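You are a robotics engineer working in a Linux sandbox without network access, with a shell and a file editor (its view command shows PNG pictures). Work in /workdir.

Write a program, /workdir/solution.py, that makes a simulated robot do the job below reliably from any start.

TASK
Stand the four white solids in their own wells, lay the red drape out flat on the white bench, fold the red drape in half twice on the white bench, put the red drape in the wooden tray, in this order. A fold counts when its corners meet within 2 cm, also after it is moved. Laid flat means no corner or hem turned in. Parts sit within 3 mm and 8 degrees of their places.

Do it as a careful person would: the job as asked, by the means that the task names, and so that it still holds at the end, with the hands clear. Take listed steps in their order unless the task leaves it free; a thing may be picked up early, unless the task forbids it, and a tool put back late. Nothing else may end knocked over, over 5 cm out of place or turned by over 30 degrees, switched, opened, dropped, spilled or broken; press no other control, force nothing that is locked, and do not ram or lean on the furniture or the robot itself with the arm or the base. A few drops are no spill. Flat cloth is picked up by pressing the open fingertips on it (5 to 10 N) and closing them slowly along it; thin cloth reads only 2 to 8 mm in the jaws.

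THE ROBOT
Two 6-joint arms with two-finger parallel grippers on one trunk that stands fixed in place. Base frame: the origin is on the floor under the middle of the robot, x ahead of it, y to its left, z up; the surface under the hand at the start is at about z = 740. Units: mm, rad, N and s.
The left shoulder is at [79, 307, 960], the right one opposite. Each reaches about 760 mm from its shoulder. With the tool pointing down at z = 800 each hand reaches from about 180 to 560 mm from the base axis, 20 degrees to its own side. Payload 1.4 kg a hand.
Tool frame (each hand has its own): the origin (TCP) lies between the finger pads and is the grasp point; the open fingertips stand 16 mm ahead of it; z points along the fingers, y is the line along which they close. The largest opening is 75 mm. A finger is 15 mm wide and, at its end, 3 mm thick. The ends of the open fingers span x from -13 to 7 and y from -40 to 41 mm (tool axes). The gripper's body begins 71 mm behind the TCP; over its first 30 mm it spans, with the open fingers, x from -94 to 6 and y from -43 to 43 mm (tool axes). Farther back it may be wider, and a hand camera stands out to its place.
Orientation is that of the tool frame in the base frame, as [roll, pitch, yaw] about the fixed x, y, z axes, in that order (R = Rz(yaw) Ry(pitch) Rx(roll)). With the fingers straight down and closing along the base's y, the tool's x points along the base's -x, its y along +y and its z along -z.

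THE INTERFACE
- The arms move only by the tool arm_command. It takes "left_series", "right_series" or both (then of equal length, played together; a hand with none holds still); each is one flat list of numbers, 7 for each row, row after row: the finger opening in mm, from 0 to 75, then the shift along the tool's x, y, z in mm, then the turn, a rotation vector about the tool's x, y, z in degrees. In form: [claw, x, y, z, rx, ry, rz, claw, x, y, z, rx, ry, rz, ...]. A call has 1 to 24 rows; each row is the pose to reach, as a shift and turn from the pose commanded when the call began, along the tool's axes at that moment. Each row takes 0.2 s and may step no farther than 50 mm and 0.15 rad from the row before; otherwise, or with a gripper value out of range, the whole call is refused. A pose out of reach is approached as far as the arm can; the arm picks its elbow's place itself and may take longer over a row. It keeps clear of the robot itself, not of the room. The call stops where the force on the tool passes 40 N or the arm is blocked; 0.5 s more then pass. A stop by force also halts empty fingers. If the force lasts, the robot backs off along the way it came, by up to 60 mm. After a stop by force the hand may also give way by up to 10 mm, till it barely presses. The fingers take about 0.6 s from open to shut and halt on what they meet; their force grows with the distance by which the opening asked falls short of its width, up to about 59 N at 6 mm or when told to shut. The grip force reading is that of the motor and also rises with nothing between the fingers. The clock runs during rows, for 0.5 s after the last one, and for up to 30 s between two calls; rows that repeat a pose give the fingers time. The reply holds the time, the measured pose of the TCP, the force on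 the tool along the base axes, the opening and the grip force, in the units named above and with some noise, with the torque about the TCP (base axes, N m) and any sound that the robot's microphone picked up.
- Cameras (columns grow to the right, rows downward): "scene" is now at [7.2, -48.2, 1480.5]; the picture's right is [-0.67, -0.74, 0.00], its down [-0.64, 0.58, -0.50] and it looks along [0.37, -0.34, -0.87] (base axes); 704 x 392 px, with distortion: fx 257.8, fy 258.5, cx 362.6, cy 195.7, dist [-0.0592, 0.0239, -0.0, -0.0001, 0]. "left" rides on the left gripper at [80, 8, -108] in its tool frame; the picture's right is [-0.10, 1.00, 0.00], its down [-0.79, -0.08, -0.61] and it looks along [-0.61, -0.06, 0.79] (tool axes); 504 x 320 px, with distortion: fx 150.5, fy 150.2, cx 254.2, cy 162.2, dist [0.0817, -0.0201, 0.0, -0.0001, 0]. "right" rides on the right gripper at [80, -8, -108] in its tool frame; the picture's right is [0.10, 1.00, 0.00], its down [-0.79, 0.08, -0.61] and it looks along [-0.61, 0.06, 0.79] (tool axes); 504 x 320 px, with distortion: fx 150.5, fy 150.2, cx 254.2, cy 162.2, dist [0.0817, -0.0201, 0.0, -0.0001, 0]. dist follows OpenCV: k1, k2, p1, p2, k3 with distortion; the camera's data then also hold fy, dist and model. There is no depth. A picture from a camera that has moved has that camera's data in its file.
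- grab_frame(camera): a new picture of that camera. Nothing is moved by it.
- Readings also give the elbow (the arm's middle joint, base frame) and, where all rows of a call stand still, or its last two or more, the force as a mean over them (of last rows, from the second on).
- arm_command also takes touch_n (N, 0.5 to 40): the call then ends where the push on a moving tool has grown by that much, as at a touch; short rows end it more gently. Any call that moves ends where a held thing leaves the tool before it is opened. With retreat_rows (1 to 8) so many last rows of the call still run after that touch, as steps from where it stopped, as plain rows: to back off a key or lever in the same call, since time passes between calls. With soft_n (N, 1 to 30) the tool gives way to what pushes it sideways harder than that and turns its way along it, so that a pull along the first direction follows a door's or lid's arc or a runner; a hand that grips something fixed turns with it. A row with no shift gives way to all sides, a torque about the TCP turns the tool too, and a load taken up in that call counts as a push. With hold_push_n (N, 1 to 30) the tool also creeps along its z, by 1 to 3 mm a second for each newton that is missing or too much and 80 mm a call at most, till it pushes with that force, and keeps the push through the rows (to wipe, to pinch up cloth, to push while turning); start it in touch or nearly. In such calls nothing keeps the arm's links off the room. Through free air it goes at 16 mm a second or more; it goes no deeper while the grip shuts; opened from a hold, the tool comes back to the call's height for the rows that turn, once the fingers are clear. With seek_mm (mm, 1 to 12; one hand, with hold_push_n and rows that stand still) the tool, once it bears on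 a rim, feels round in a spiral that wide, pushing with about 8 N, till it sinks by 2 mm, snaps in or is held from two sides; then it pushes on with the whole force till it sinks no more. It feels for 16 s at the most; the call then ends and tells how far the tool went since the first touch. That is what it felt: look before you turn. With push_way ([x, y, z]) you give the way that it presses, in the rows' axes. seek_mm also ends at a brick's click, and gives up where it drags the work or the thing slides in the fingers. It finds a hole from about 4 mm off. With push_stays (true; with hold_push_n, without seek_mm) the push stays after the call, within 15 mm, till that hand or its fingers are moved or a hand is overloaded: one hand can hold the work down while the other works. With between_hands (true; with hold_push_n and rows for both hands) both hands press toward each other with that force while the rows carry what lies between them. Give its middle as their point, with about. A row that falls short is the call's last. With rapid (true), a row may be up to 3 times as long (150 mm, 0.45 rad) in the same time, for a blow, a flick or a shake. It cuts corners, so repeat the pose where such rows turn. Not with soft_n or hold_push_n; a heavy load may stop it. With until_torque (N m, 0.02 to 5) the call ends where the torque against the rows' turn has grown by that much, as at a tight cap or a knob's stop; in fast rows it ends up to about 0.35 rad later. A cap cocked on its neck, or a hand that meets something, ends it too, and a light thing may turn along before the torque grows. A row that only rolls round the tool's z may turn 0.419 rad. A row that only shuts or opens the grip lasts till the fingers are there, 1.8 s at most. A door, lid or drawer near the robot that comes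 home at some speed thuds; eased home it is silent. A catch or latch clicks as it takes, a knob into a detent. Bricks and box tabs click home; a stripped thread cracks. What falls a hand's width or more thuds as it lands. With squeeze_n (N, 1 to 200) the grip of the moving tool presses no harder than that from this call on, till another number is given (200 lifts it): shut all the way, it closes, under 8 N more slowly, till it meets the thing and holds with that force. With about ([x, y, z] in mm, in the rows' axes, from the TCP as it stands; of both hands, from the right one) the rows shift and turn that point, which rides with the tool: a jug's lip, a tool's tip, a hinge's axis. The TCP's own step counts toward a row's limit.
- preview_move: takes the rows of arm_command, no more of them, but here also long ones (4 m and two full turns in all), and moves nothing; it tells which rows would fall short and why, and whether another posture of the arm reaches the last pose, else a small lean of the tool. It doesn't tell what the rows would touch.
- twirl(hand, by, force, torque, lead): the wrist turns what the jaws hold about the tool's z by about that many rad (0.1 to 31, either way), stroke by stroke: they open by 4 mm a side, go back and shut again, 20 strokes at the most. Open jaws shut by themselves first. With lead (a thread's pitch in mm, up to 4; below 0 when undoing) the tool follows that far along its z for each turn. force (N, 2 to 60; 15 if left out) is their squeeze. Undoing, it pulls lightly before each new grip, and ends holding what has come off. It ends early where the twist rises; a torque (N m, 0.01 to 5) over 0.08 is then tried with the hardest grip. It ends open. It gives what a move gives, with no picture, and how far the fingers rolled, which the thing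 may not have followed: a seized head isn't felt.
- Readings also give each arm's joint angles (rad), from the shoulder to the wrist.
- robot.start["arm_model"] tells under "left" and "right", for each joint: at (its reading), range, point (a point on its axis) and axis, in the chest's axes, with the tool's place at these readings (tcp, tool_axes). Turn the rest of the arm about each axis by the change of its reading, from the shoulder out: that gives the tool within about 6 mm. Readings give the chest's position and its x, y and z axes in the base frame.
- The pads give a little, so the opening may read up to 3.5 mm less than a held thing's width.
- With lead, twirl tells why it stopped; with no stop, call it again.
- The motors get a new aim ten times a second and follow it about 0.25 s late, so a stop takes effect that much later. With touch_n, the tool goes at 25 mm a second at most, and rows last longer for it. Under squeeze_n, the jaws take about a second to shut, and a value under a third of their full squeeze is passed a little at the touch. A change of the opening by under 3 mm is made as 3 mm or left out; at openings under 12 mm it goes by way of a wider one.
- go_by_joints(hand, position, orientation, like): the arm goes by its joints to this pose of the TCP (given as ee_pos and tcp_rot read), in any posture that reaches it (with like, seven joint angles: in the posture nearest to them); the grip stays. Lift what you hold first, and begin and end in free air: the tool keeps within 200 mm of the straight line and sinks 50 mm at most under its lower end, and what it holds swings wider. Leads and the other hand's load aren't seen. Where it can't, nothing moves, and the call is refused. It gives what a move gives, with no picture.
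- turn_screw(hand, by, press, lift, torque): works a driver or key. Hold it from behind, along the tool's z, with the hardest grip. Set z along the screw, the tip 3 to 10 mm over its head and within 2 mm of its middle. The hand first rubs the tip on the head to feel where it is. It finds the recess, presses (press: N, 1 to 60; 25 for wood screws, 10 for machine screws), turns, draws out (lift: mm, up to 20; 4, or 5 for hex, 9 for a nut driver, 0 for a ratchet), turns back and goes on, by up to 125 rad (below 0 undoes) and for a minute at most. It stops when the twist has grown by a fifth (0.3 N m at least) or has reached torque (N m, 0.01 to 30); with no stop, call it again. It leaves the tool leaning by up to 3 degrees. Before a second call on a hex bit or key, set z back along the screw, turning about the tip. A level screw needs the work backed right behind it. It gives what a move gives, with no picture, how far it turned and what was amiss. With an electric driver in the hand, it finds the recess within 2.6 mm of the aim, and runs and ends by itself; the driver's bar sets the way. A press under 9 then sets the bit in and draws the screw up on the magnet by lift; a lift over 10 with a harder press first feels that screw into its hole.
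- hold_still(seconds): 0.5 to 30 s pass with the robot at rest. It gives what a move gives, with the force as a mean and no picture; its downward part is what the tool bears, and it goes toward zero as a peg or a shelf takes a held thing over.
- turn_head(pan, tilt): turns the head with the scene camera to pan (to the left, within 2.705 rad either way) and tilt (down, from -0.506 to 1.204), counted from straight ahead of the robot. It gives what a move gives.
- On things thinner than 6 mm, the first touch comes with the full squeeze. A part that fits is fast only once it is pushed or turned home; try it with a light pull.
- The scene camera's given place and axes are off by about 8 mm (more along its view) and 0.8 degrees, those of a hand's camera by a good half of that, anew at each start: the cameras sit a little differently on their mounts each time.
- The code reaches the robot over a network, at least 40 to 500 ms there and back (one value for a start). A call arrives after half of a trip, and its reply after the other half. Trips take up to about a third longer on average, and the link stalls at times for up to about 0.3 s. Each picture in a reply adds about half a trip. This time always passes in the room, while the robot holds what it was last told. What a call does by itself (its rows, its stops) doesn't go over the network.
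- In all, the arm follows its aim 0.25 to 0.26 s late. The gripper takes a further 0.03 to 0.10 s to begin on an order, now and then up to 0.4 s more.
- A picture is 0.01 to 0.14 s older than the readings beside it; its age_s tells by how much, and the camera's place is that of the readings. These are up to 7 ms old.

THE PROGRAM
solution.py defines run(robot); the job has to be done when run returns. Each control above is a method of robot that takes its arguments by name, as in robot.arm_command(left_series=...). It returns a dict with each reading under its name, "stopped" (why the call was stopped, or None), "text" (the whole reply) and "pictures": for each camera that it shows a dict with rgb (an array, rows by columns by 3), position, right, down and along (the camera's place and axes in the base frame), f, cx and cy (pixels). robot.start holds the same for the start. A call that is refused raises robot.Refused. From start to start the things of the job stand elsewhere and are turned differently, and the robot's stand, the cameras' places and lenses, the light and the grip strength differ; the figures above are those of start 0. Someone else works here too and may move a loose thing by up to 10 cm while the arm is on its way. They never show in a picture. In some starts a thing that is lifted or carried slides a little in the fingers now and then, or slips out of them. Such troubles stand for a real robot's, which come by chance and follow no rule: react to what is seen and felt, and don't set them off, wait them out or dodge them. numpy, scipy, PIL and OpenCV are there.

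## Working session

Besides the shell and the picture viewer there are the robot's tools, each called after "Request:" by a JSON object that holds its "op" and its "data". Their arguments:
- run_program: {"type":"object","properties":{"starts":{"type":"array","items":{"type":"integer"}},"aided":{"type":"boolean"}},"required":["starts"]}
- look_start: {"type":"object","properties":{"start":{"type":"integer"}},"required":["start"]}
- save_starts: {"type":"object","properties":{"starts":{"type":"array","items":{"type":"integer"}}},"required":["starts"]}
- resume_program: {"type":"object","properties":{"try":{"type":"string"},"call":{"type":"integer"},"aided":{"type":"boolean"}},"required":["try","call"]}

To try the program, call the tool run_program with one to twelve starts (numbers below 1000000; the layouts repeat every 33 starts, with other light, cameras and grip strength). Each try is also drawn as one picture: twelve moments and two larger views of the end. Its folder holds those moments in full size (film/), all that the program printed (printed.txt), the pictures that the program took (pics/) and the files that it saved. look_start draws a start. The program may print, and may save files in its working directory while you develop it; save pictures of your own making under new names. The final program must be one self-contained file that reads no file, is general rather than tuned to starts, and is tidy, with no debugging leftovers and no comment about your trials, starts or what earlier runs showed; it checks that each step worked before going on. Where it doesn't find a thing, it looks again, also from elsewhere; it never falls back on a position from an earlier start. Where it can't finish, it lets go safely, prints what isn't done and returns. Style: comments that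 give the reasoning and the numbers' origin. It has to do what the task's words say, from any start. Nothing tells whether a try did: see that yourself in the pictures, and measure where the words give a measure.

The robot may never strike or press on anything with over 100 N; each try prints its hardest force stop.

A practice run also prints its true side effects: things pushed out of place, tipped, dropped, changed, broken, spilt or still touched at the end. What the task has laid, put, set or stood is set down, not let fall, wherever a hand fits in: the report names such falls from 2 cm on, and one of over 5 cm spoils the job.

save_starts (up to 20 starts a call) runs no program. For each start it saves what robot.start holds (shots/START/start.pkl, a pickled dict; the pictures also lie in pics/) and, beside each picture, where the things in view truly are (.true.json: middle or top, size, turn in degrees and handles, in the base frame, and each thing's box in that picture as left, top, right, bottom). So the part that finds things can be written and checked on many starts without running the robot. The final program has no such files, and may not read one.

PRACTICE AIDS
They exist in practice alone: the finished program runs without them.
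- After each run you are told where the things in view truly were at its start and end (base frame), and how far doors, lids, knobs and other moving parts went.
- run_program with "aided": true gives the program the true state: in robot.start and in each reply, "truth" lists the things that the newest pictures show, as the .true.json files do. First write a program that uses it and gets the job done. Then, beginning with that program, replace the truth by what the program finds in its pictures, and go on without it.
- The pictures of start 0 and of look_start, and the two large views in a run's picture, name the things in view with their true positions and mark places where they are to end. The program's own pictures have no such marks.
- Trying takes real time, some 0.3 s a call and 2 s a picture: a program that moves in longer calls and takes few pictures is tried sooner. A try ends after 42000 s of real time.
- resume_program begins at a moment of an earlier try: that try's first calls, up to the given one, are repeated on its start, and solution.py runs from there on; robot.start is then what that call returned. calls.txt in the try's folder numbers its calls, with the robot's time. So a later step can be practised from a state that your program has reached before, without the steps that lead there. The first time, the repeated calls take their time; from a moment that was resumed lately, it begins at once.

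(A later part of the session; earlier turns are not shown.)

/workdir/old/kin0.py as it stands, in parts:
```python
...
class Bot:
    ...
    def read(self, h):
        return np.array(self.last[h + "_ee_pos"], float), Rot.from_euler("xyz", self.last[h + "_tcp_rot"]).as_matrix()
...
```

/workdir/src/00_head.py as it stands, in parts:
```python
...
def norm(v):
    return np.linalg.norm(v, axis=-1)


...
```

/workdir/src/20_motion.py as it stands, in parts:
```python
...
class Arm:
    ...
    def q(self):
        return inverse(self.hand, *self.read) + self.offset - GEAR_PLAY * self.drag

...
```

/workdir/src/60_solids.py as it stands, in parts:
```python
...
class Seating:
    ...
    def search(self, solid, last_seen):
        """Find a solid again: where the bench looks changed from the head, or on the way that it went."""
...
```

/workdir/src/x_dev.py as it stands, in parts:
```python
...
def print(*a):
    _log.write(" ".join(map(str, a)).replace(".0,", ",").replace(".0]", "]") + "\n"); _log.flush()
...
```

View /workdir/v/a.png

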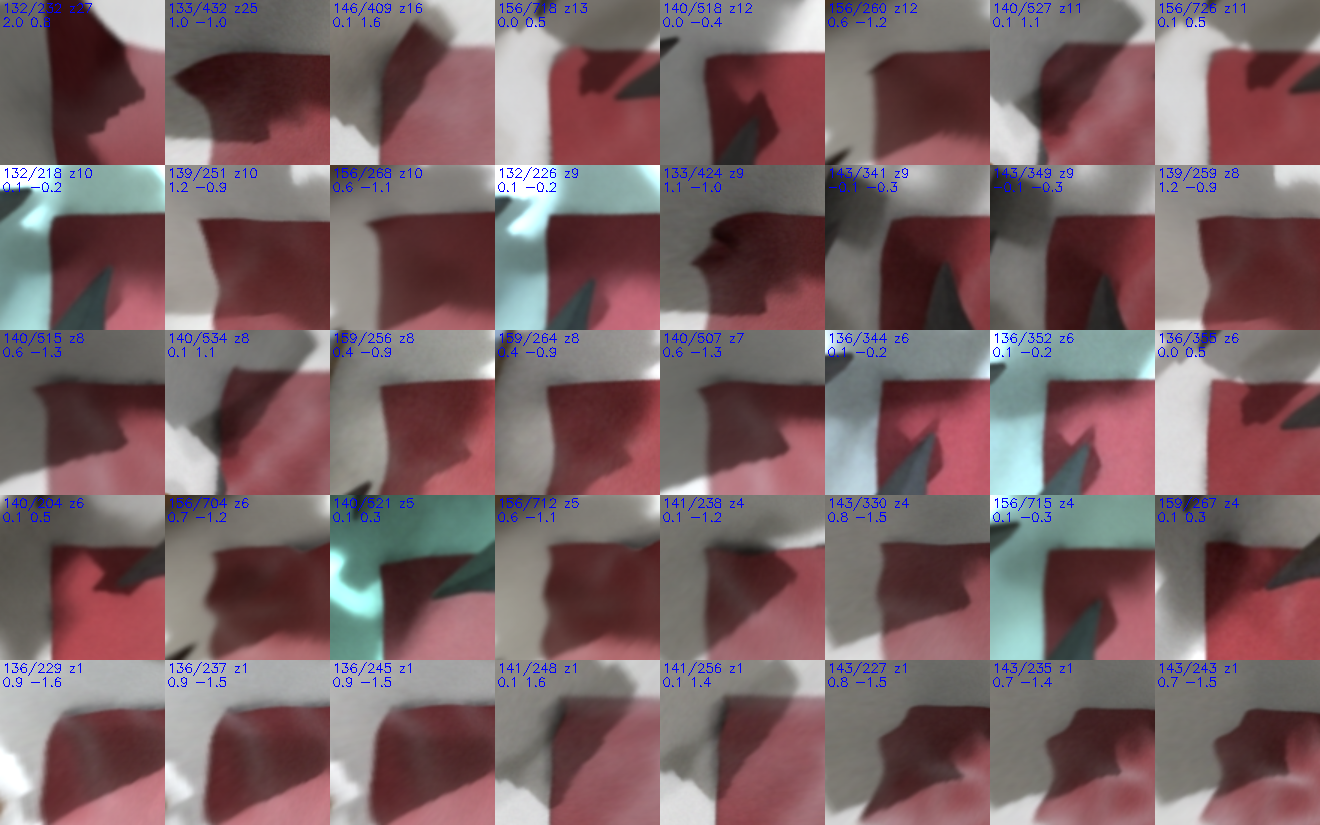

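```bash
cd /workdir && cat > /tmp/ck.py <<'P'
import glob,re
import numpy as np
rows=[]
for d in sorted(glob.glob('/workdir/runs/16[357]_*')):
    L=open(d+'/log.txt').read().split('\n'); q=None; T=None
    for i,l in enumerate(L):
        if l.startswith('   quad'): q=l
        if l.startswith('T folded') or l.startswith('T stow'): T=l
        if l.startswith('RESULT fold2'):
            w=int(l.split()[2])
            if w<100:
                ln=np.array(re.search(r'len \[(.*?)\]',q)[1].split(),float)-[194,195,194,195]
                rows.append((T.split()[1],w,'%s %s ex %s %s %s | %s'%(d[-13:].replace('start','').strip('/s'),L[i+1].split()[-1],ln.round().astype(int),re.sub(r'\.\d','',re.search(r'blunt.*(?= area)',q)[0]),q.split()[-1],re.search(r'x .*(?= top)',T)[0])))
for k,w,r in sorted(rows): print(k[:4],w,re.sub(r'\s+',' ',r))
P
python3 /tmp/ck.py
```

```text
fold 10 167_136 9 ex [1 2 2 4] blunt [2 2 2. 8] waves [0 1 1 2] 0.248 | x 68,61,59,65 y -100,-101,-105,-101 z 2,6,1,2
fold 12 163_12 8 ex [ 2 10 -1 4] blunt [3 2 5 0] waves [1 4. 3 1] 0.255 | x 78,77,67,77 y -96,-99,-99,-93 z 2,8,1,1
fold 12 163_17 10 ex [ 3 -3 -2 11] blunt [9 1 2 1] waves [0 1 1 1. ] 0.248 | x 63,63,57,62 y -118,-118,-109,-110 z 4,5,1,2
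fold 12 163_22 6 ex [ 2 0 -1 2] blunt [2 3 5 3] waves [1 2 1 2. ] 0.243 | x 71,72,74,63 y -101,-97,-99,-103 z 6,2,1,1
fold 12 163_29 6 ex [1 1 2 5] blunt [3 2 6 3] waves [1. 0 1 1] 0.246 | x 72,72,62,68 y -109,-109,-109,-104 z 6,7,1,3
fold 12 165_73 7 ex [8 2 9 4] blunt [4. 3 3 4] waves [1 1 2. 1] 0.257 | x 39,31,39,41 y -68,-68,-68,-63 z 9,1,6,5
fold 12 165_82 6 ex [ 5 4 5 -1] blunt [5 3 3 6] waves [1 2 1 2] 0.248 | x 60,60,48,57 y -113,-111,-112,-114 z 1,1,1,3
fold 13 165_90 6 ex [-2 3 0 2] blunt [4 5 2 0] waves [1 2. 1 2] 0.248 | x 59,69,70,69 y -104,-105,-102,-98 z 1,6,6,1
fold 14 163_25 10 ex [2 0 2 7] blunt [ 0. 2 2 10] waves [0 1 0 1] 0.247 | x 76,78,66,73 y -95,-98,-104,-98 z 2,3,1,1
fold 14 167_159 5 ex [3 4 1 4] blunt [0 3 2 5] waves [1 0 0 1] 0.248 | x 73,71,70,62 y -91,-91,-94,-97 z 7,2,1,1
fold 17 163_21 10 ex [-7 3 1 5] blunt [ 2 10 3 4] waves [3 2 1 0] 0.241 | x 72,71,67,61 y -101,-105,-107,-108 z 12,1,1,1
fold 17 163_26 5 ex [ 0 0 -2 0] blunt [0 1 5 3] waves [1 1 1 3] 0.244 | x 71,73,56,68 y -100,-102,-106,-103 z 2,2,1,1
fold 17 165_80 6 ex [1 1 0 1] blunt [3 2 3 6] waves [1 3 0 3] 0.244 | x 62,66,50,56 y -113,-111,-115,-112 z 3,3,1,1
fold 17 165_97 4 ex [-1 2 0 1] blunt [1 1 4 3] waves [1. 1 1 2] 0.244 | x 59,70,73,69 y -101,-101,-93,-96 z 1,6,5,1
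fold 17 ns/163_0 12 ex [ 0 4 -6 7] blunt [11 3 5 1] waves [7 3 5 3. ] 0.251 | x 47,55,43,51 y -85,-83,-74,-69 z 1,3,1,1
fold 17 ns/163_4 14 ex [-1 -1 1 2] blunt [ 3. 13 1 2] waves [3 5 1. 3] 0.245 | x 67,68,63,57 y -107,-96,-107,-106 z 7,9,1,1
fold 18 165_84 7 ex [3 2 0 3] blunt [3 2 1 6] waves [1 1 1 2] 0.246 | x 57,56,63,64 y -112,-104,-110,-111 z 1,16,6,1
fold 19 165_96 10 ex [4 2 4 4] blunt [ 9 4. 2 10] waves [3 1 4 1] 0.250 | x 65,52,48,65 y -113,-119,-116,-108 z 2,2,1,1
fold 19 167_140 6 ex [5 0 1 4] blunt [4 0 3 0] waves [0 1 1 5] 0.245 | x 68,59,75,77 y -101,-101,-103,-102 z 2,1,11,1
fold 20 167_143 4 ex [ 4 2 -2 5] blunt [1 2 2 3] waves [0 2 2. 1] 0.249 | x 68,63,65,52 y -116,-115,-116,-120 z 12,2,1,1
fold 21 167_163 12 ex [-7 -5 4 13] blunt [ 4 7 1 10] waves [1 6. 0 1] 0.248 | x 66,71,73,56 y -99,-97,-104,-111 z 6,2,1,1
fold 26 165_77 7 ex [ 1 2 -4 7] blunt [1 1 1 7. ] waves [1 3 0 1] 0.248 | x 74,64,60,60 y -93,-95,-99,-78 z 2,1,1,16
fold 30 165_73 18 ex [10 7 19 2] blunt [ 2 5 7 16. ] waves [2 1. 5 1] 0.262 | x 54,53,75,62 y -81,-76,-62,-75 z 1,17,3,1
fold 31 167_146 5 ex [4 0 1 4] blunt [1 2 3 5. ] waves [0 1 1 2. ] 0.246 | x 72,48,76,74 y -112,-94,-107,-108 z 2,0,1,1
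fold 33 165_72 9 ex [11 5 0 3] blunt [4 3 3 3] waves [0 0 1 5] 0.249 | x 76,77,72,46 y -107,-106,-106,-95 z 5,1,1,0
fold 36 165_74 4 ex [3 3 2 4] blunt [1 3 1 2] waves [1 1 1 2] 0.249 | x 69,69,68,38 y -94,-92,-95,-79 z 12,8,8,1
fold 36 165_77 9 ex [7 2 8 5] blunt [0 3 3 6] waves [1. 1 9 2] 0.259 | x 71,64,45,52 y -106,-104,-119,-84 z 6,6,1,1
fold 36 ns/163_8 15 ex [ 1 -3 16 9] blunt [ 1 11 5 12] waves [1 3 1 2. ] 0.251 | x 83,78,49,59 y -97,-99,-108,-108 z 1,2,1,1
fold 55 167_132 7 ex [3 3 2 3] blunt [3 6 2 6] waves [1 3 2 1] 0.246 | x 72,75,74,28 y -97,-96,-104,-73 z 2,1,1,1
fold 57 165_93 10 ex [ 6 -1 11 5] blunt [7 3 4 9] waves [3 2 2 2] 0.253 | x 65,74,70,24 y -104,-96,-94,-68 z 4,1,1,1
fold 68 167_141 6 ex [ 0 3 -3 7] blunt [5. 3 1 5] waves [1 6 1 2] 0.250 | x 59,55,61,2 y -116,-116,-111,-79 z 1,1,1,1
stow 4 167_146 8 ex [ 3 2 -5 9] blunt [4 3 0 2. ] waves [1 5 3 1] 0.254 | x 102,100,102,100 y -105,-102,-103,-104 z 8,6,7,7
stow 5 165_73 9 ex [ 4 6 10 10] blunt [3 7. 3 5] waves [1. 1 3 1] 0.260 | x 108,106,108,109 y -94,-92,-93,-90 z 13,9,11,11
stow 5 167_132 12 ex [ 1 14 1 8] blunt [3 8 2 5] waves [1. 3 5 1] 0.255 | x 105,106,108,106 y -90,-90,-94,-90 z 9,7,6,6
stow 7 163_25 8 ex [ 4 6 -2 9] blunt [4 1 3 3] waves [1 6 1 1] 0.256 | x 100,100,105,105 y -106,-110,-107,-105 z 8,8,6,7
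stow 7 165_74 7 ex [6 8 2 5] blunt [3 3 2 1] waves [2. 2 1 2. ] 0.258 | x 105,108,108,109 y -92,-88,-91,-91 z 11,9,9,6
stow 8 163_26 5 ex [6 4 2 5] blunt [4 1 0 3] waves [1 2 1 1] 0.254 | x 111,114,108,109 y -85,-86,-90,-92 z 8,9,6,7
stow 8 165_72 10 ex [ 8 6 -9 3] blunt [6 3 2 0] waves [1. 7 2 2] 0.252 | x 109,107,107,105 y -96,-97,-97,-100 z 11,7,6,6
stow 8 167_159 8 ex [0 9 5 4] blunt [3 3 5 1] waves [1 5. 2 3. ] 0.255 | x 100,96,101,99 y -100,-101,-100,-99 z 14,7,7,6
stow 10 165_97 8 ex [ 2 9 -2 9] blunt [6 2 4 4] waves [0 5 5. 3] 0.252 | x 104,99,103,103 y -101,-108,-102,-102 z 6,11,10,7
stow 10 167_136 7 ex [5 8 6 4] blunt [3 4. 4 5] waves [0 1 2 1] 0.258 | x 103,98,106,107 y -100,-98,-103,-101 z 8,11,6,6
stow 12 167_143 7 ex [ 8 6 -3 6] blunt [ 2. 3 -0 0] waves [1 4 1 2] 0.256 | x 90,89,90,91 y -122,-120,-122,-121 z 18,7,6,6
stow 14 163_29 13 ex [ 6 2 -5 15] blunt [11 3 1 5] waves [1 8. 1 3] 0.255 | x 95,99,104,103 y -115,-113,-105,-104 z 9,10,6,7
stow 15 165_90 18 ex [10 6 4 19] blunt [17 5. 5 4] waves [3 1 5. 1] 0.262 | x 99,99,101,101 y -109,-95,-95,-106 z 6,11,11,7
stow 15 167_140 6 ex [ 7 3 -4 4] blunt [ 3 1 1 -0] waves [1 4 1 4. ] 0.252 | x 98,102,102,104 y -108,-104,-108,-109 z 7,6,20,7
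stow 16 163_21 13 ex [-12 -1 -4 14] blunt [10 8 0 3] waves [ 1 12 2 3] 0.246 | x 101,99,101,103 y -89,-92,-101,-97 z 17,9,7,7
stow 17 163_12 17 ex [ 5 8 -1 18] blunt [13 3 2 5] waves [1 8 4. 1] 0.266 | x 101,95,105,103 y -98,-104,-93,-94 z 7,13,6,6
stow 17 163_22 9 ex [ 8 10 -4 11] blunt [6 4 4 7] waves [1 4 5 3] 0.257 | x 90,100,104,105 y -107,-99,-100,-99 z 10,7,6,6
stow 20 165_82 7 ex [6 9 9 6] blunt [3 6 1 5] waves [1 1 4 0] 0.261 | x 114,114,109,96 y -85,-85,-86,-93 z 8,7,6,7
stow 20 165_84 6 ex [6 5 4 8] blunt [5 2 2 5] waves [1 2. 2 5. ] 0.254 | x 95,82,91,95 y -109,-106,-110,-111 z 6,21,11,6
stow 21 165_93 19 ex [ 9 3 20 13] blunt [ 9 4 3 13] waves [1 2 3 4] 0.269 | x 101,115,115,105 y -97,-83,-83,-91 z 11,7,6,6
stow 24 167_141 13 ex [12 8 3 12] blunt [ 6 5 7. 12] waves [1 4 2 6] 0.262 | x 82,90,95,99 y -116,-112,-109,-101 z 9,6,6,6
stow 24 167_163 16 ex [-1 8 12 16] blunt [15 3 11 9] waves [6 5. 6 1] 0.263 | x 104,110,115,105 y -61,-60,-74,-83 z 11,8,6,6
stow 28 165_80 15 ex [6 6 5 9] blunt [12 4 2 15] waves [1 5 5 7] 0.257 | x 85,84,106,89 y -107,-110,-93,-101 z 7,8,6,6
stow 33 165_96 18 ex [10 6 9 18] blunt [14 5 0 17] waves [1 9 4 8] 0.264 | x 105,88,106,113 y -92,-102,-88,-81 z 8,6,6,10
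stow 40 163_17 30 ex [ 7 2 -8 32] blunt [14 5 -1 16] waves [2 8 1 7. ] 0.264 | x 68,65,94,87 y -133,-135,-107,-114 z 10,10,10,9
```

```bash
cd /workdir && for r in 167_start146 165_start72 165_start74 167_start132 165_start93 167_start141 167_start163 165_start80 165_start96; do echo "== $r"; tac runs/$r/log.txt | awk '{print} /^   packet/{exit}' | tac | grep -E "^T (hang|folded|stow|clasped|lifted|drawn)|berth|slid|scoop|again" | cut -c1-170 | head -14; done
```

```text
== 167_start146
T hang x 248,204,234,251 y -114,-98,-108,-108 z 21,17,7,17 top 204 tip 236,82,189 w2.9 tip 237,-82,194 w2.6 WORST 48
T folded x 72,48,76,74 y -112,-94,-107,-108 z 2,0,1,1 top 22 WORST 30
T stow x 182,159,187,185 y 195,214,200,199 z 2,0,1,1 top 22 WORST 30
   berth [ 330. -150.] [622.7 -98.4] 10 [0. 0.]
   slid [-1.3  2.5  1.6] [-9.7 -1.2  6.4] [ 0.1 -0.   0.2]
T stow x 382,358,386,384 y -100,-82,-95,-96 z 2,0,1,1 top 21 WORST 31
   scoop [ 0.9 -1.8  0.4] [-1.4 -1.1  0.3]
T clasped x 390,365,393,392 y -101,-82,-95,-97 z 2,0,1,1 top 30 tip 216,81,14 w2.3 tip 220,-77,16 w2.7 WORST 31
T lifted x 351,328,356,354 y -109,-89,-104,-106 z 2,0,1,1 top 50 tip 189,80,37 w2.3 tip 187,-77,36 w2.7 WORST 31
T drawn x 101,101,102,100 y -107,-104,-104,-105 z 8,6,7,7 top 39 tip -63,78,26 w2.3 tip -69,-78,23 w2.7 WORST 3
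T stow x 102,100,102,100 y -105,-102,-103,-104 z 8,6,7,7 top 27 WORST 4
== 165_start72
T hang x 281,247,214,205 y -119,-117,-109,-104 z 25,21,13,31 top 208 tip 234,80,184 w2.0 tip 240,-83,196 w2.3 WORST 77
T folded x 76,77,72,46 y -107,-106,-106,-95 z 5,1,1,0 top 23 WORST 32
T stow x 84,85,80,54 y 194,195,195,206 z 5,1,1,0 top 23 WORST 32
   berth [ 345. -100.] [637.7 -48.4] 10 [0. 0.]
   slid [-4.5  0.4 -0.4] [-11.   -3.9   5.8] [-0.4  0.9  0.2]
T stow x 385,385,381,354 y -94,-93,-93,-81 z 5,1,1,0 top 23 WORST 33
   scoop [-0.2 -2.5  1.8] [-0.2 -0.9 -1.7]
T clasped x 395,401,397,370 y -96,-89,-89,-79 z 5,1,1,0 top 31 tip 224,86,16 w2.5 tip 227,-74,16 w2.2 WORST 32
T lifted x 352,358,355,328 y -95,-90,-89,-78 z 6,2,1,0 top 55 tip 188,87,41 w2.5 tip 185,-74,38 w2.2 WORST 31
T drawn x 110,107,106,105 y -97,-99,-99,-101 z 11,7,6,6 top 45 tip -64,78,28 w2.5 tip -68,-81,25 w2.2 WORST 8
T stow x 109,107,107,105 y -96,-97,-97,-100 z 11,7,6,6 top 29 WORST 7
== 165_start74
T hang x 250,239,208,202 y -109,-99,-107,-108 z 15,9,9,11 top 202 tip 234,80,190 w2.2 tip 235,-82,191 w3.2 WORST 48
T folded x 69,69,68,38 y -94,-92,-95,-79 z 12,8,8,1 top 15 WORST 36
T stow x 91,91,90,60 y 175,177,174,190 z 12,8,8,1 top 15 WORST 36
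   berth [345. -25.] [641.1   0.9] 5 [0. 0.]
   slid [-3.4  1.  -2.4] [-7.2 -2.6  4.8] [-0.2  0.9 -0. ]
T stow x 382,381,381,351 y -98,-96,-99,-82 z 12,8,8,1 top 16 WORST 36
   scoop [ 0.3 -2.2  0.9] [-0.6  1.3 -0.7]
T clasped x 396,396,396,366 y -93,-91,-95,-78 z 13,8,8,1 top 28 tip 230,84,13 w2.5 tip 227,-72,15 w4.3 WORST 35
T lifted x 353,354,354,325 y -95,-92,-97,-80 z 14,8,8,1 top 54 tip 193,83,38 w2.5 tip 188,-73,36 w4.3 WORST 34
T drawn x 108,110,111,112 y -92,-90,-92,-91 z 11,9,9,6 top 45 tip -64,77,25 w2.5 tip -62,-76,28 w4.3 WORST 6
T stow x 105,108,108,109 y -92,-88,-91,-91 z 11,9,9,6 top 21 WORST 6
== 167_start132
T hang x 260,238,210,198 y -91,-81,-94,-78 z 16,21,6,20 top 206 tip 237,78,196 w2.7 tip 233,-76,190 w2.7 WORST 64
T folded x 72,75,74,28 y -97,-96,-104,-73 z 2,1,1,1 top 21 WORST 55
T stow x 483,486,481,456 y -208,-208,-214,-165 z 2,1,1,1 top 21 WORST 55
   berth [ 360. -375.] [ 629.4 -249.4] 25 [0. 0.]
   slid [-4.7  3.9  0.7] [-10.3  -0.6   6. ] [-0.2  0.7  0.2]
T stow x 392,395,394,351 y -96,-95,-102,-69 z 2,1,1,1 top 20 WORST 53
   scoop [ 0.6 -3.5  2.8] [ 0.3  1.2 -0.7]
T clasped x 394,397,397,354 y -96,-96,-102,-69 z 2,2,1,1 top 30 tip 221,74,21 w1.9 tip 227,-82,11 w4.6 WORST 54
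T lifted x 362,364,364,323 y -101,-101,-107,-72 z 2,2,1,1 top 55 tip 194,74,39 w1.9 tip 198,-79,36 w4.6 WORST 54
T drawn x 105,106,108,107 y -90,-91,-95,-90 z 9,7,6,6 top 40 tip -65,77,30 w1.9 tip -65,-77,21 w4.6 WORST 6
T stow x 105,106,108,106 y -90,-90,-94,-90 z 9,7,6,6 top 24 WORST 5
== 165_start93
T hang x 264,252,239,205 y -95,-89,-88,-91 z 7,2,1,3 top 199 tip 233,77,191 w2.2 tip 237,-79,188 w2.4 WORST 59
T folded x 65,74,70,24 y -104,-96,-94,-68 z 4,1,1,1 top 27 WORST 57
T stow x 125,136,132,94 y 165,171,174,210 z 4,1,1,1 top 27 WORST 57
   berth [345. -50.] [614.4  75.6] 25 [0. 0.]
   slid [-2.5 -0.6  1.4] [-8.7  2.5  6.3] [ 0.3  0.6 -0.2]
T stow x 384,394,390,344 y -99,-90,-88,-62 z 4,1,1,1 top 28 WORST 57
   scoop [-0.6 -1.3 -0.8] [-2.2  0.9  2.1]
T clasped x 398,408,405,357 y -100,-90,-89,-63 z 4,1,1,1 top 28 tip 227,79,15 w2.4 tip 225,-73,14 w4.0 WORST 58
T lifted x 348,362,360,315 y -103,-93,-92,-64 z 5,1,1,1 top 48 tip 189,80,38 w2.2 tip 185,-73,36 w3.1 WORST 55
T drawn x 101,115,115,105 y -97,-83,-83,-91 z 11,7,6,6 top 40 tip -66,74,25 w2.2 tip -68,-77,25 w3.1 WORST 20
T stow x 101,115,115,105 y -97,-83,-83,-91 z 11,7,6,6 top 29 WORST 20
Laying the drape out again: the corners of the fold do not meet.
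T hangs x -165,-176,-236,-198 y -84,11,12,-114 z 225,165,59,128 top 368 tip -195,87,354 w2.2 tip -190,-91,358 w1.8 
T hangs x -203,-187,-260,-196 y -23,74,138,-99 z 36,4,209,358 top 393 tip -197,91,374 w1.8 tip -190,-88,376 w1.8 
== 167_start141
T hang x 263,246,215,217 y -110,-110,-103,-105 z 15,14,8,11 top 201 tip 235,72,191 w2.2 tip 236,-73,194 w2.7 WORST 49
T folded x 59,55,61,2 y -116,-116,-111,-79 z 1,1,1,1 top 18 WORST 67
T stow x 68,64,70,13 y 180,180,184,219 z 1,1,1,1 top 18 WORST 67
   berth [345. -75.] [641.1 -49.1] 5 [0. 0.]
   slid [-0.8  3.6  3.5] [-9.2 -2.8  5.3] [ 0.3 -0.1  0.2]
T stow x 382,379,384,323 y -101,-101,-95,-64 z 2,1,1,1 top 18 WORST 69
   scoop [-4.6 -2.8  1.5] [0.3 1.1 2.3]
T clasped x 373,385,389,327 y -111,-103,-98,-65 z 3,1,1,1 top 32 tip 223,81,11 w4.9 tip 225,-74,20 w4.1 WORST 70
T lifted x 333,343,349,291 y -119,-113,-108,-72 z 3,1,1,1 top 52 tip 196,82,35 w4.6 tip 192,-73,39 w2.9 WORST 67
T drawn x 83,90,94,100 y -118,-114,-110,-102 z 9,6,6,6 top 42 tip -65,77,25 w4.6 tip -66,-78,28 w2.9 WORST 24
T stow x 82,90,95,99 y -116,-112,-109,-101 z 9,6,6,6 top 24 WORST 23
== 167_start163
T hang x 261,240,217,208 y -99,-97,-105,-106 z 23,15,11,15 top 204 tip 235,79,191 w1.7 tip 236,-80,194 w2.6 WORST 54
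T folded x 66,71,73,56 y -99,-97,-104,-111 z 6,2,1,1 top 23 WORST 20
T stow x 48,53,55,38 y 243,245,238,231 z 6,2,1,1 top 23 WORST 20
   berth [ 345. -175.] [632.1 -98.1] 15 [0. 0.]
   slid [-2.1  1.3 -0. ] [-9.8 -1.4  6.1] [-0.1  0.4  0.3]
T stow x 381,386,388,371 y -86,-85,-92,-99 z 6,2,1,1 top 23 WORST 20
   scoop [-0.6 -0.5 -0.5] [ 1.6 -0.9  2.3]
T clasped x 391,396,396,381 y -77,-78,-88,-95 z 6,2,1,1 top 35 tip 227,76,17 w2.6 tip 224,-74,20 w1.7 WORST 23
T lifted x 363,369,372,357 y -68,-69,-81,-89 z 6,2,1,1 top 55 tip 198,78,38 w2.6 tip 189,-73,39 w1.7 WORST 23
T drawn x 105,111,116,106 y -63,-61,-75,-85 z 11,8,6,6 top 47 tip -63,74,25 w2.6 tip -67,-76,24 w1.7 WORST 24
T stow x 104,110,115,105 y -61,-60,-74,-83 z 11,8,6,6 top 30 WORST 24
== 165_start80
T hang x 237,237,209,216 y -106,-108,-108,-103 z 18,19,16,18 top 206 tip 237,79,193 w2.1 tip 237,-77,195 w2.9 WORST 28
T folded x 62,66,50,56 y -113,-111,-115,-112 z 3,3,1,1 top 22 WORST 16
T stow x 117,121,105,111 y 215,217,214,217 z 3,3,1,1 top 22 WORST 16
   berth [ 345. -225.] [ 624.3 -123.3] 20 [0. 0.]
   slid [-2.7  1.5 -1.3] [-8.7 -0.9  4.4] [-0.2  0.8 -0.1]
T stow x 389,393,377,383 y -94,-91,-96,-93 z 3,3,1,1 top 19 WORST 16
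   scoop [1.8 2.6 0.6] [ 0.1 -0.5  0.7]
T clasped x 390,389,386,391 y -107,-109,-106,-102 z 3,3,1,1 top 36 tip 237,86,15 w2.2 tip 238,-78,14 w4.8 WORST 7
T lifted x 347,345,342,347 y -111,-114,-109,-107 z 3,3,1,1 top 58 tip 199,83,39 w2.2 tip 198,-78,37 w4.8 WORST 7
T drawn x 86,84,107,89 y -109,-111,-94,-102 z 8,8,6,6 top 41 tip -61,80,26 w2.2 tip -68,-80,22 w4.8 WORST 28
T stow x 85,84,106,89 y -107,-110,-93,-101 z 7,8,6,6 top 26 WORST 28
== 165_start96
T hang x 233,231,197,232 y -84,-87,-86,-83 z 4,21,10,4 top 207 tip 237,78,197 w2.8 tip 236,-72,187 w3.0 WORST 36
T folded x 65,52,48,65 y -113,-119,-116,-108 z 2,2,1,1 top 24 WORST 19
T stow x 496,482,480,499 y -118,-115,-111,-113 z 2,2,1,1 top 24 WORST 19
   berth [ 315. -300.] [ 612.2 -300. ] 0 [0. 0.]
   slid [-3.7  4.9  1. ] [-10.8   1.5   5.6] [0.  1.  0.4]
T stow x 391,379,373,391 y -92,-98,-96,-86 z 2,2,1,1 top 24 WORST 20
   scoop [1.1 2.5 0.2] [ 2.  -0.6  3.9]
T clasped x 405,392,387,404 y -95,-102,-99,-89 z 2,2,1,1 top 37 tip 239,85,20 w2.1 tip 231,-80,16 w2.1 WORST 19
T lifted x 365,345,351,368 y -93,-103,-96,-87 z 1,1,1,1 top 56 tip 200,87,36 w2.1 tip 193,-77,42 w2.1 WORST 28
T drawn x 105,88,106,113 y -92,-102,-88,-81 z 8,6,6,11 top 48 tip -58,77,32 w2.1 tip -62,-82,28 w2.1 WORST 33
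T stow x 105,88,106,113 y -92,-102,-88,-81 z 8,6,6,10 top 33 WORST 32
```

```bash
cd /workdir && for r in 163_start17 165_start93 167_start139 167_start133 167_start149; do echo "== $r"; grep -E "^DRAPE spread|again|anew|RESULT flat|^shift|agreement" runs/$r/log.txt | sed -E 's/DRAPE spread.*open/open/; s/ +agreement [0-9.]+ (l|r)[a-z]+ \[.*\] \[.*\] [-0-9.]+/\1/' | cut -c1-100 | tr '\n' '|' | sed 's/|open/\nopen/g' | tail -22; echo; done
```

```text
== 163_start17
shift tray [  0.  -69.3] 0 0.97 right [ 35. 137.  -2.] 5.0 5 call 39
open 0.21 top 818.0 call 55 real 166|l CornerPleat|r Pinch
open 0.63 top 770.0 call 86 real 585|l DiagonalPleat|r DiagonalPleat
open 0.96 top 756.0 call 117 real 989
open 0.96 top 752.0 call 130 real 1076|l DiagonalPleat|r DiagonalPleat
open 0.98 top 749.0 call 160 real 1450
open 1.0 top 750.0 call 184 real 1575|RESULT flat [390. 393. 389. 397. 558. 552.] z [1. 1. 1. 5.] top 10.0 open 1.0 call 184 real 1575|l MiddlePleat|r MiddlePleat|l Dab|r Dab|l MiddlePleat|r MiddlePleat|l Spread|shift tray [-22.2 200.4] 1 0.98 right [ 35. 137.  -2.] 5.0 5 call 295|l Scoop|r Scoop|Laying the drape out again: the corners of the fold do not meet.|shift tray [   0. -208.] 0 0.96 right [ 35. 137.  -2.] 5.0 10 call 336
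open 0.27 top 769.0 call 351 real 2911|l CornerPleat|r CornerPleat
open 0.37 top 778.0 call 381 real 3282|l Pinch|r Pinch
open 0.42 top 770.0 call 420 real 3641|l Pinch|r Pinch|Taking the drape anew: the fingers got no cloth.
open 0.43 top 769.0 call 454 real 3929|l Pinch|r Pinch
open 0.42 top 775.0 call 484 real 4193|l Pinch|r Pinch
open 0.43 top 769.0 call 516 real 4448|l Pinch|r Pinch|    self.lay_anew(quad)|  File "solution.py", line 2623, in lay_anew|
== 165_start93
open 0.68 top 760.0 call 822 real 4755|l DiagonalPleat|r DiagonalPleat
open 0.91 top 772.0 call 853 real 5097|l MiddlePleat|r MiddlePleat
open 0.68 top 762.0 call 876 real 5287|l Dab|r Dab
open 0.69 top 762.0 call 890 real 5354|l CornerPleat|r CornerPleat
open 0.8 top 767.0 call 919 real 5604|l DiagonalPleat|r DiagonalPleat
open 0.89 top 763.0 call 949 real 5825|l MiddlePleat|r MiddlePleat
open 0.7 top 769.0 call 972 real 5971|l Dab|r Dab
open 0.71 top 769.0 call 987 real 6030|l CornerPleat|r CornerPleat
open 0.78 top 766.0 call 1018 real 6304|l DiagonalPleat|r DiagonalPleat
open 0.96 top 762.0 call 1049 real 6526
open 0.97 top 762.0 call 1073 real 6610|l MiddlePleat|r MiddlePleat
open 0.68 top 759.0 call 1097 real 6741|l DiagonalPleat|r DiagonalPleat
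open 0.92 top 761.0 call 1128 real 6976|l MiddlePleat|r MiddlePleat
open 0.68 top 760.0 call 1151 real 7092|l DiagonalPleat|r DiagonalPleat
open 0.97 top 760.0 call 1182 real 7312
open 0.97 top 757.0 call 1206 real 7389|l MiddlePleat|r MiddlePleat
open 0.69 top 757.0 call 1229 real 7520|l DiagonalPleat|r DiagonalPleat
open 0.98 top 751.0 call 1260 real 7790
open 0.99 top 750.0 call 1284 real 7857|l MiddlePleat|r MiddlePleat
open 0.69 top 758.0 call 1308 real 7988|l DiagonalPleat|r DiagonalPleat
open 0.98 top 754.0 call 1339 real 8215
open 0.98 top 754.0 call 1363 real 8296|l MiddlePleat|r MiddlePleat|    self.lay_anew(quad)|  File "solution.py", line 2642, in lay_anew|
== 167_start139
shift holder [132.   0.] 0 0.03 right [-38.  67.   0.] 16.0 50 call 46|shift holder [ 64.3 -14.4] -1 0.06 right [-38.  67.   0.] 16.0 50 call 63|shift tray [-52.  -17.3] 0 0.87 right [-137.  -35.   -2.] 5.0 -5 call 79
open 0.24 top 806.0 call 95 real 208|l CornerPleat|r Pinch
open 0.43 top 794.0 call 122 real 543|l CornerPleat|r CornerPleat
open 0.72 top 773.0 call 153 real 822|l CornerPleat|r CornerPleat
open 0.76 top 766.0 call 192 real 1198|l DiagonalPleat|r DiagonalPleat
open 0.98 top 754.0 call 223 real 1523
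open 0.99 top 750.0 call 247 real 1617|RESULT flat [385. 388. 394. 388. 551. 549.] z [2. 8. 2. 1.] top 8.0 open 0.99 call 268 real 1667|l MiddlePleat|r MiddlePleat|l Dab|r Dab|l MiddlePleat|r MiddlePleat|Laying the drape out again: the corners of the fold do not meet.
open 0.3 top 771.0 call 369 real 2347|l CornerPleat|r CornerPleat
open 0.31 top 785.0 call 393 real 2550|l CornerPleat|r CornerPleat
open 0.56 top 780.0 call 418 real 2723|l CornerPleat|r CornerPleat
open 0.63 top 770.0 call 442 real 2906|l CornerPleat|r CornerPleat
open 0.53 top 778.0 call 466 real 3067|l CornerPleat|r CornerPleat
open 0.57 top 772.0 call 490 real 3236|l CornerPleat|r CornerPleat
open 0.59 top 777.0 call 514 real 3390|l CornerPleat|r CornerPleat
open 0.5 top 779.0 call 539 real 3591|l CornerPleat|r CornerPleat
open 0.58 top 772.0 call 565 real 3756|l CornerPleat|r CornerPleat
open 0.57 top 775.0 call 589 real 3922|l CornerPleat|r CornerPleat
open 0.62 top 774.0 call 614 real 4084|l CornerPleat|r CornerPleat
open 0.74 top 769.0 call 638 real 4238|l DiagonalPleat|r DiagonalPleat
open 0.95 top 762.0 call 669 real 4470|l MiddlePleat|r MiddlePleat|    self.lay_anew(quad)|  File "solution.py", line 2713, in lay_anew|
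== 167_start133
open 0.23 top 811.0 call 39 real 100|l CornerPleat|r Pinch
open 0.47 top 785.0 call 69 real 417|l CornerPleat|r CornerPleat
open 0.62 top 774.0 call 93 real 665|l CornerPleat|r CornerPleat
open 0.72 top 770.0 call 117 real 885|l Dab|r Dab
open 0.73 top 765.0 call 131 real 951|l DiagonalPleat|r DiagonalPleat
open 0.95 top 752.0 call 162 real 1306
open 0.97 top 747.0 call 186 real 1423|l MiddlePleat|r MiddlePleat
open 0.7 top 755.0 call 210 real 1622|l CornerPleat|r CornerPleat
open 0.77 top 760.0 call 234 real 1824|l DiagonalPleat|r DiagonalPleat
open 0.99 top 751.0 call 265 real 2171
open 0.99 top 749.0 call 289 real 2279|l MiddlePleat|r MiddlePleat
open 0.7 top 755.0 call 313 real 2436|l CornerPleat|r CornerPleat
open 0.68 top 771.0 call 342 real 2658|l CornerPleat|r CornerPleat
open 0.77 top 763.0 call 365 real 2838|l DiagonalPleat|r DiagonalPleat
open 0.98 top 756.0 call 396 real 3106
open 0.99 top 758.0 call 420 real 3197|RESULT flat [383. 380. 396. 388. 558. 534.] z [ 3. 25.  1.  1.] top 25.0 open 0.99 call 444 real 326|l MiddlePleat|r MiddlePleat|l Dab|r Dab|l MiddlePleat|r MiddlePleat|Laying the drape out again: the corners of the fold do not meet.
open 0.3 top 772.0 call 542 real 3775|l CornerPleat|r CornerPleat
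open 0.26 top 781.0 call 566 real 3976|l CornerPleat|r CornerPleat
open 0.54 top 785.0 call 592 real 4161|l CornerPleat|r CornerPleat
open 0.79 top 761.0 call 622 real 4329|l DiagonalPleat|r DiagonalPleat|    self.lay_anew(quad)|  File "solution.py", line 2716, in lay_anew|
== 167_start149
shift tray [  0. -52.] 0 0.98 right [ 35. 137.  -2.] 5.0 5 call 37
open 0.21 top 818.0 call 51 real 136|l CornerPleat|r Pinch
open 0.61 top 777.0 call 83 real 465|l DiagonalPleat|r DiagonalPleat|Taking the drape anew: left hand out of reach, approached as far as the arm can: row 6 (row 6: the a
open 0.89 top 767.0 call 116 real 822|l MiddlePleat|r MiddlePleat
open 0.72 top 759.0 call 140 real 1046|l DiagonalPleat|r DiagonalPleat|Taking the drape anew: left hand out of reach, approached as far as the arm can: row 8 (row 8: the a
open 0.92 top 761.0 call 172 real 1431|l MiddlePleat|r MiddlePleat
open 0.7 top 764.0 call 196 real 1652|l DiagonalPleat|r DiagonalPleat|Taking the drape anew: left hand out of reach, approached as far as the arm can: row 7 (row 7: the a
open 0.97 top 757.0 call 228 real 1981|l MiddlePleat|r MiddlePleat
open 0.69 top 759.0 call 252 real 2172|l DiagonalPleat|r DiagonalPleat|Taking the drape anew: left hand out of reach, approached as far as the arm can: row 7 (row 7: the a
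open 0.96 top 757.0 call 285 real 2461
open 0.96 top 757.0 call 286 real 2462|l MiddlePleat|r MiddlePleat
open 0.69 top 762.0 call 310 real 2650|l DiagonalPleat|r DiagonalPleat|Taking the drape anew: left hand out of reach, approached as far as the arm can: row 7 (row 7: the a
open 0.93 top 779.0 call 343 real 2932|l MiddlePleat|r MiddlePleat
open 0.69 top 762.0 call 366 real 3107|l DiagonalPleat|r DiagonalPleat|Taking the drape anew: left hand out of reach, approached as far as the arm can: row 6 (row 6: the a
open 0.94 top 759.0 call 398 real 3326|l MiddlePleat|r MiddlePleat
open 0.69 top 768.0 call 421 real 3469|l DiagonalPleat|r DiagonalPleat|Taking the drape anew: left hand out of reach, approached as far as the arm can: row 7 (row 7: the a
open 0.89 top 768.0 call 454 real 3725|l CornerPleat|r CornerPleat
open 0.63 top 766.0 call 477 real 3896|l CornerPleat|r CornerPleat
open 0.74 top 769.0 call 501 real 4041|l Dab|r Dab
open 0.86 top 757.0 call 515 real 4089|l MiddlePleat|r MiddlePleat
open 0.78 top 763.0 call 539 real 4228|l DiagonalPleat|r DiagonalPleat|Taking the drape anew: left hand out of reach, approached as far as the arm can: row 7 (row 7: the a|    self.lay_anew(quad)|  File "solution.py", line 2716, in lay_anew|
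```

```bash
cd /workdir && cat > tools/hang.py <<'P'
import glob,re,sys
import numpy as np
rows=[]
g=lambda l:np.array([[int(v) for v in re.search(r' %s (\S+)'%k,l).group(1).split(',')] for k in 'xyz'])
tp=lambda l:np.array([[int(v) for v in a.split(',')]+[float(w)] for a,w in re.findall(r'tip (\S+) w(\S+)',l)])
for d in sorted(sum([glob.glob('runs/%s_*'%a) for a in sys.argv[1:]],[])):
    L=open(d+'/log.txt').read().split('\n'); st=0; S={}
    for l in L:
        if l.startswith('   packet'): st=1; S={}
        if not st: continue
        for k in ('before','pressed','shut','hang'):
            if l.startswith('T '+k+' ') and k not in S: S[k]=l
        if 'hang' in S and (l.startswith('T folded') or l.startswith('T LAID')):
            b,h,f=(g(x) for x in (S['before'],S['hang'],l)); t=tp(S['hang']); st=0
            w=max(np.linalg.norm(f[:,i]-f[:,j]) for i in range(4) for j in range(4))
            if w>100: continue
            near=np.flatnonzero(b[0]<0); far=np.flatnonzero(b[0]>0)
            i=near[h[0,near].argmin()]; j=near[h[0,near].argmax()]; others=[k for k in range(4) if k!=i]
            rows.append((w,'%-8s %3d own%d | before z %d x %d y %d | hang ahead %3d z %2d y %4d | 2nd ahead %3d z %2d | far %s z %s | tip x %d z %d w %s | laid %s'%(d[5:].replace('start',''),w,i,b[2,i],b[0,i],b[1,i]-b[1,j],t[1,0]-h[0,i],h[2,i],h[1,i]-t[1,1],t[1,0]-h[0,j],h[2,j],(t[1,0]-h[0,far]).astype(int),h[2,far],t[1,0],t[1,2],t[:,3],(f[:2,i]-f[:2,others].mean(1)).round().astype(int))))
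for w,r in sorted(rows): print(r)
P
python3 tools/hang.py 163 165 166 167
```

```text
167_136   10 own2 | before z 1 x -196 y -1 | hang ahead  36 z 12 y  -16 | 2nd ahead  15 z 10 | far [  2 -17] z [11 23] | tip x 234 z 193 w [2.2 3. ] | laid [-6 -4]
166_25    11 own3 | before z 8 x -193 y 0 | hang ahead  24 z 53 y  -36 | 2nd ahead   5 z 45 | far [-44 -39] z [59 53] | tip x 242 z 234 w [2.2 3. ] | laid [-9 -4]
163_17    11 own2 | before z 2 x -198 y 1 | hang ahead  10 z  7 y  -12 | 2nd ahead   9 z 10 | far [ 9 -9] z [ 6 16] | tip x 235 z 196 w [2.  3.1] | laid [-6  6]
163_29    11 own2 | before z 3 x -196 y -1 | hang ahead  21 z  3 y  -13 | 2nd ahead   4 z  2 | far [-2 -9] z [ 4 10] | tip x 237 z 189 w [2.  3.2] | laid [-9 -2]
163_22    11 own3 | before z 5 x -197 y -5 | hang ahead   6 z  1 y  -15 | 2nd ahead   5 z  1 | far [-26 -17] z [10  6] | tip x 236 z 190 w [2.2 2.9] | laid [-9 -4]
165_73    11 own1 | before z 8 x -193 y 1 | hang ahead  30 z 15 y  -10 | 2nd ahead  15 z  8 | far [-23 -18] z [15 11] | tip x 236 z 192 w [2.9 3.6] | laid [-9 -2]
165_82    12 own2 | before z 1 x -183 y 0 | hang ahead   7 z 12 y  -14 | 2nd ahead  -1 z  7 | far [-13 -19] z [14 20] | tip x 231 z 190 w [2.7 3. ] | laid [-11   1]
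163_12    12 own2 | before z 3 x -199 y -1 | hang ahead  35 z 14 y  -18 | 2nd ahead  17 z 13 | far [-12 -16] z [11 18] | tip x 235 z 193 w [2.7 3. ] | laid [-10  -3]
165_90    12 own0 | before z 3 x -187 y -2 | hang ahead  35 z 15 y  -15 | 2nd ahead  10 z  7 | far [-21 -15] z [16 10] | tip x 235 z 191 w [2.1 3.5] | laid [-10  -2]
166_93    13 own3 | before z 6 x -194 y -2 | hang ahead  29 z 51 y  -34 | 2nd ahead  16 z 49 | far [-28 -18] z [62 58] | tip x 241 z 233 w [2.  2.9] | laid [-11  -2]
163_25    13 own2 | before z 2 x -199 y 1 | hang ahead   8 z  1 y  -18 | 2nd ahead -13 z  1 | far [-16 -20] z [2 6] | tip x 237 z 193 w [2.2 2.6] | laid [-10  -7]
167_159   13 own2 | before z 3 x -197 y 0 | hang ahead  18 z  7 y  -18 | 2nd ahead  18 z  7 | far [-26 -10] z [15 15] | tip x 238 z 197 w [2.4 3.1] | laid [ 1 -1]
166_22    16 own3 | before z 1 x -200 y -3 | hang ahead  20 z 49 y  -47 | 2nd ahead  18 z 46 | far [-31 -24] z [58 55] | tip x 241 z 230 w [1.8 2.5] | laid [-12  -5]
163_0     16 own2 | before z 4 x -193 y 1 | hang ahead  21 z 11 y  -20 | 2nd ahead  16 z 11 | far [  0 -10] z [23 20] | tip x 236 z 193 w [2.2 3. ] | laid [-8  5]
165_80    16 own2 | before z 3 x -199 y -2 | hang ahead  28 z 16 y  -31 | 2nd ahead  21 z 18 | far [0 0] z [18 19] | tip x 237 z 195 w [2.1 2.9] | laid [-11  -3]
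165_97    16 own0 | before z 1 x -195 y 0 | hang ahead  36 z 16 y  -18 | 2nd ahead  -6 z 16 | far [-29 -21] z [23 12] | tip x 236 z 197 w [2.2 2.6] | laid [-12  -4]
163_4     16 own3 | before z 1 x -194 y 1 | hang ahead  22 z 12 y  -28 | 2nd ahead  16 z 10 | far [-27 -17] z [17 14] | tip x 235 z 190 w [1.6 2.2] | laid [-9 -3]
163_21    17 own2 | before z 1 x -203 y 0 | hang ahead   9 z 11 y  -28 | 2nd ahead   9 z 11 | far [-41 -12] z [23 21] | tip x 240 z 198 w [1.7 2.5] | laid [-1 -2]
166_12    17 own2 | before z 2 x -197 y -3 | hang ahead  29 z 55 y  -45 | 2nd ahead  13 z 55 | far [-15 -25] z [52 64] | tip x 243 z 228 w [2.7 2.7] | laid [ -7 -11]
163_26    17 own2 | before z 2 x -194 y 1 | hang ahead  21 z 13 y  -18 | 2nd ahead  13 z 10 | far [ 1 -2] z [11 17] | tip x 236 z 192 w [2.2 2.9] | laid [-15  -4]
165_84    18 own0 | before z 5 x -196 y -1 | hang ahead  -9 z  1 y  -11 | 2nd ahead -16 z  2 | far [-31 -17] z [15  2] | tip x 232 z 185 w [2.6 3. ] | laid [-4 -4]
165_96    18 own2 | before z 8 x -195 y 1 | hang ahead  39 z 10 y  -14 | 2nd ahead   4 z  4 | far [3 5] z [ 4 21] | tip x 236 z 187 w [2.8 3. ] | laid [-13  -3]
167_140   18 own1 | before z 12 x -194 y 2 | hang ahead  39 z 19 y  -14 | 2nd ahead   2 z  9 | far [-18   4] z [20 17] | tip x 237 z 195 w [1.9 2.5] | laid [-14   1]
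167_143   19 own3 | before z 5 x -195 y -3 | hang ahead  39 z 24 y  -28 | 2nd ahead  32 z 16 | far [-32  -8] z [22 21] | tip x 239 z 202 w [2.3 2.3] | laid [-13  -4]
166_74    19 own3 | before z 18 x -192 y 6 | hang ahead  47 z 69 y  -16 | 2nd ahead  23 z 61 | far [-62 -35] z [70 62] | tip x 243 z 232 w [2.2 2.9] | laid [-14  -9]
167_163   20 own3 | before z 3 x -198 y -1 | hang ahead  28 z 15 y  -26 | 2nd ahead  19 z 11 | far [-25  -4] z [23 15] | tip x 236 z 194 w [1.7 2.6] | laid [-14 -11]
165_77    25 own2 | before z 7 x -193 y -4 | hang ahead  27 z 14 y  -28 | 2nd ahead  16 z 17 | far [ 12 -25] z [10 28] | tip x 236 z 198 w [2.1 2.5] | laid [ -6 -10]
166_29    27 own2 | before z 1 x -192 y 0 | hang ahead  39 z 57 y  -47 | 2nd ahead  13 z 58 | far [-28 -36] z [55 69] | tip x 243 z 231 w [2.2 2.7] | laid [ -6 -11]
165_73    29 own0 | before z 4 x -195 y 1 | hang ahead  14 z 14 y  -11 | 2nd ahead  13 z 13 | far [-39 -20] z [28  4] | tip x 235 z 197 w [2.2 1.8] | laid [ -9 -10]
167_146   30 own1 | before z 16 x -197 y 1 | hang ahead  33 z 17 y  -16 | 2nd ahead   3 z  7 | far [-11 -14] z [21 17] | tip x 237 z 194 w [2.9 2.6] | laid [-26  15]
166_80    31 own2 | before z 2 x -198 y -15 | hang ahead   6 z 67 y  -67 | 2nd ahead  -6 z 76 | far [-31 -50] z [70 84] | tip x 245 z 236 w [1.9 2.2] | laid [  1 -14]
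165_72    32 own3 | before z 13 x -183 y -1 | hang ahead  35 z 31 y  -21 | 2nd ahead  26 z 13 | far [-41  -7] z [25 21] | tip x 240 z 196 w [2.  2.3] | laid [-29  11]
165_77    35 own3 | before z 1 x -192 y -5 | hang ahead   9 z  2 y  -14 | 2nd ahead   5 z 19 | far [-17 -22] z [2 8] | tip x 237 z 189 w [2.2 2.6] | laid [-8 26]
163_8     35 own2 | before z 3 x -196 y 0 | hang ahead  14 z 29 y  -38 | 2nd ahead  14 z 29 | far [3 1] z [ 5 19] | tip x 238 z 197 w [1.8 2.4] | laid [-24  -7]
165_74    36 own3 | before z 2 x -196 y -2 | hang ahead  33 z 11 y  -26 | 2nd ahead  27 z  9 | far [-15  -4] z [15  9] | tip x 235 z 191 w [2.2 3.2] | laid [-31  15]
166_82    39 own3 | before z 15 x -183 y 4 | hang ahead  32 z 57 y  -19 | 2nd ahead  30 z 52 | far [-49 -20] z [71 61] | tip x 242 z 227 w [2.4 3.3] | laid [-25  28]
166_26    42 own2 | before z 2 x -191 y 0 | hang ahead  41 z 69 y  -53 | 2nd ahead  28 z 41 | far [19  9] z [74 76] | tip x 243 z 233 w [2.2 2.2] | laid [-11  -7]
167_132   55 own3 | before z 28 x -181 y 14 | hang ahead  35 z 20 y   -2 | 2nd ahead  23 z  6 | far [-27  -5] z [16 21] | tip x 233 z 190 w [2.7 2.7] | laid [-46  26]
165_93    57 own3 | before z 4 x -195 y -4 | hang ahead  32 z  3 y  -12 | 2nd ahead  -2 z  1 | far [-27 -15] z [7 2] | tip x 237 z 188 w [2.2 2.4] | laid [-46  30]
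167_141   67 own2 | before z 1 x -201 y 2 | hang ahead  21 z  8 y  -30 | 2nd ahead  19 z 11 | far [-27 -10] z [15 14] | tip x 236 z 194 w [2.2 2.7] | laid [22 -7]
166_0     82 own3 | before z 16 x -182 y 15 | hang ahead  22 z 61 y  -15 | 2nd ahead  17 z 54 | far [-45 -29] z [69 59] | tip x 244 z 230 w [3.  3.3] | laid [-57  57]
```

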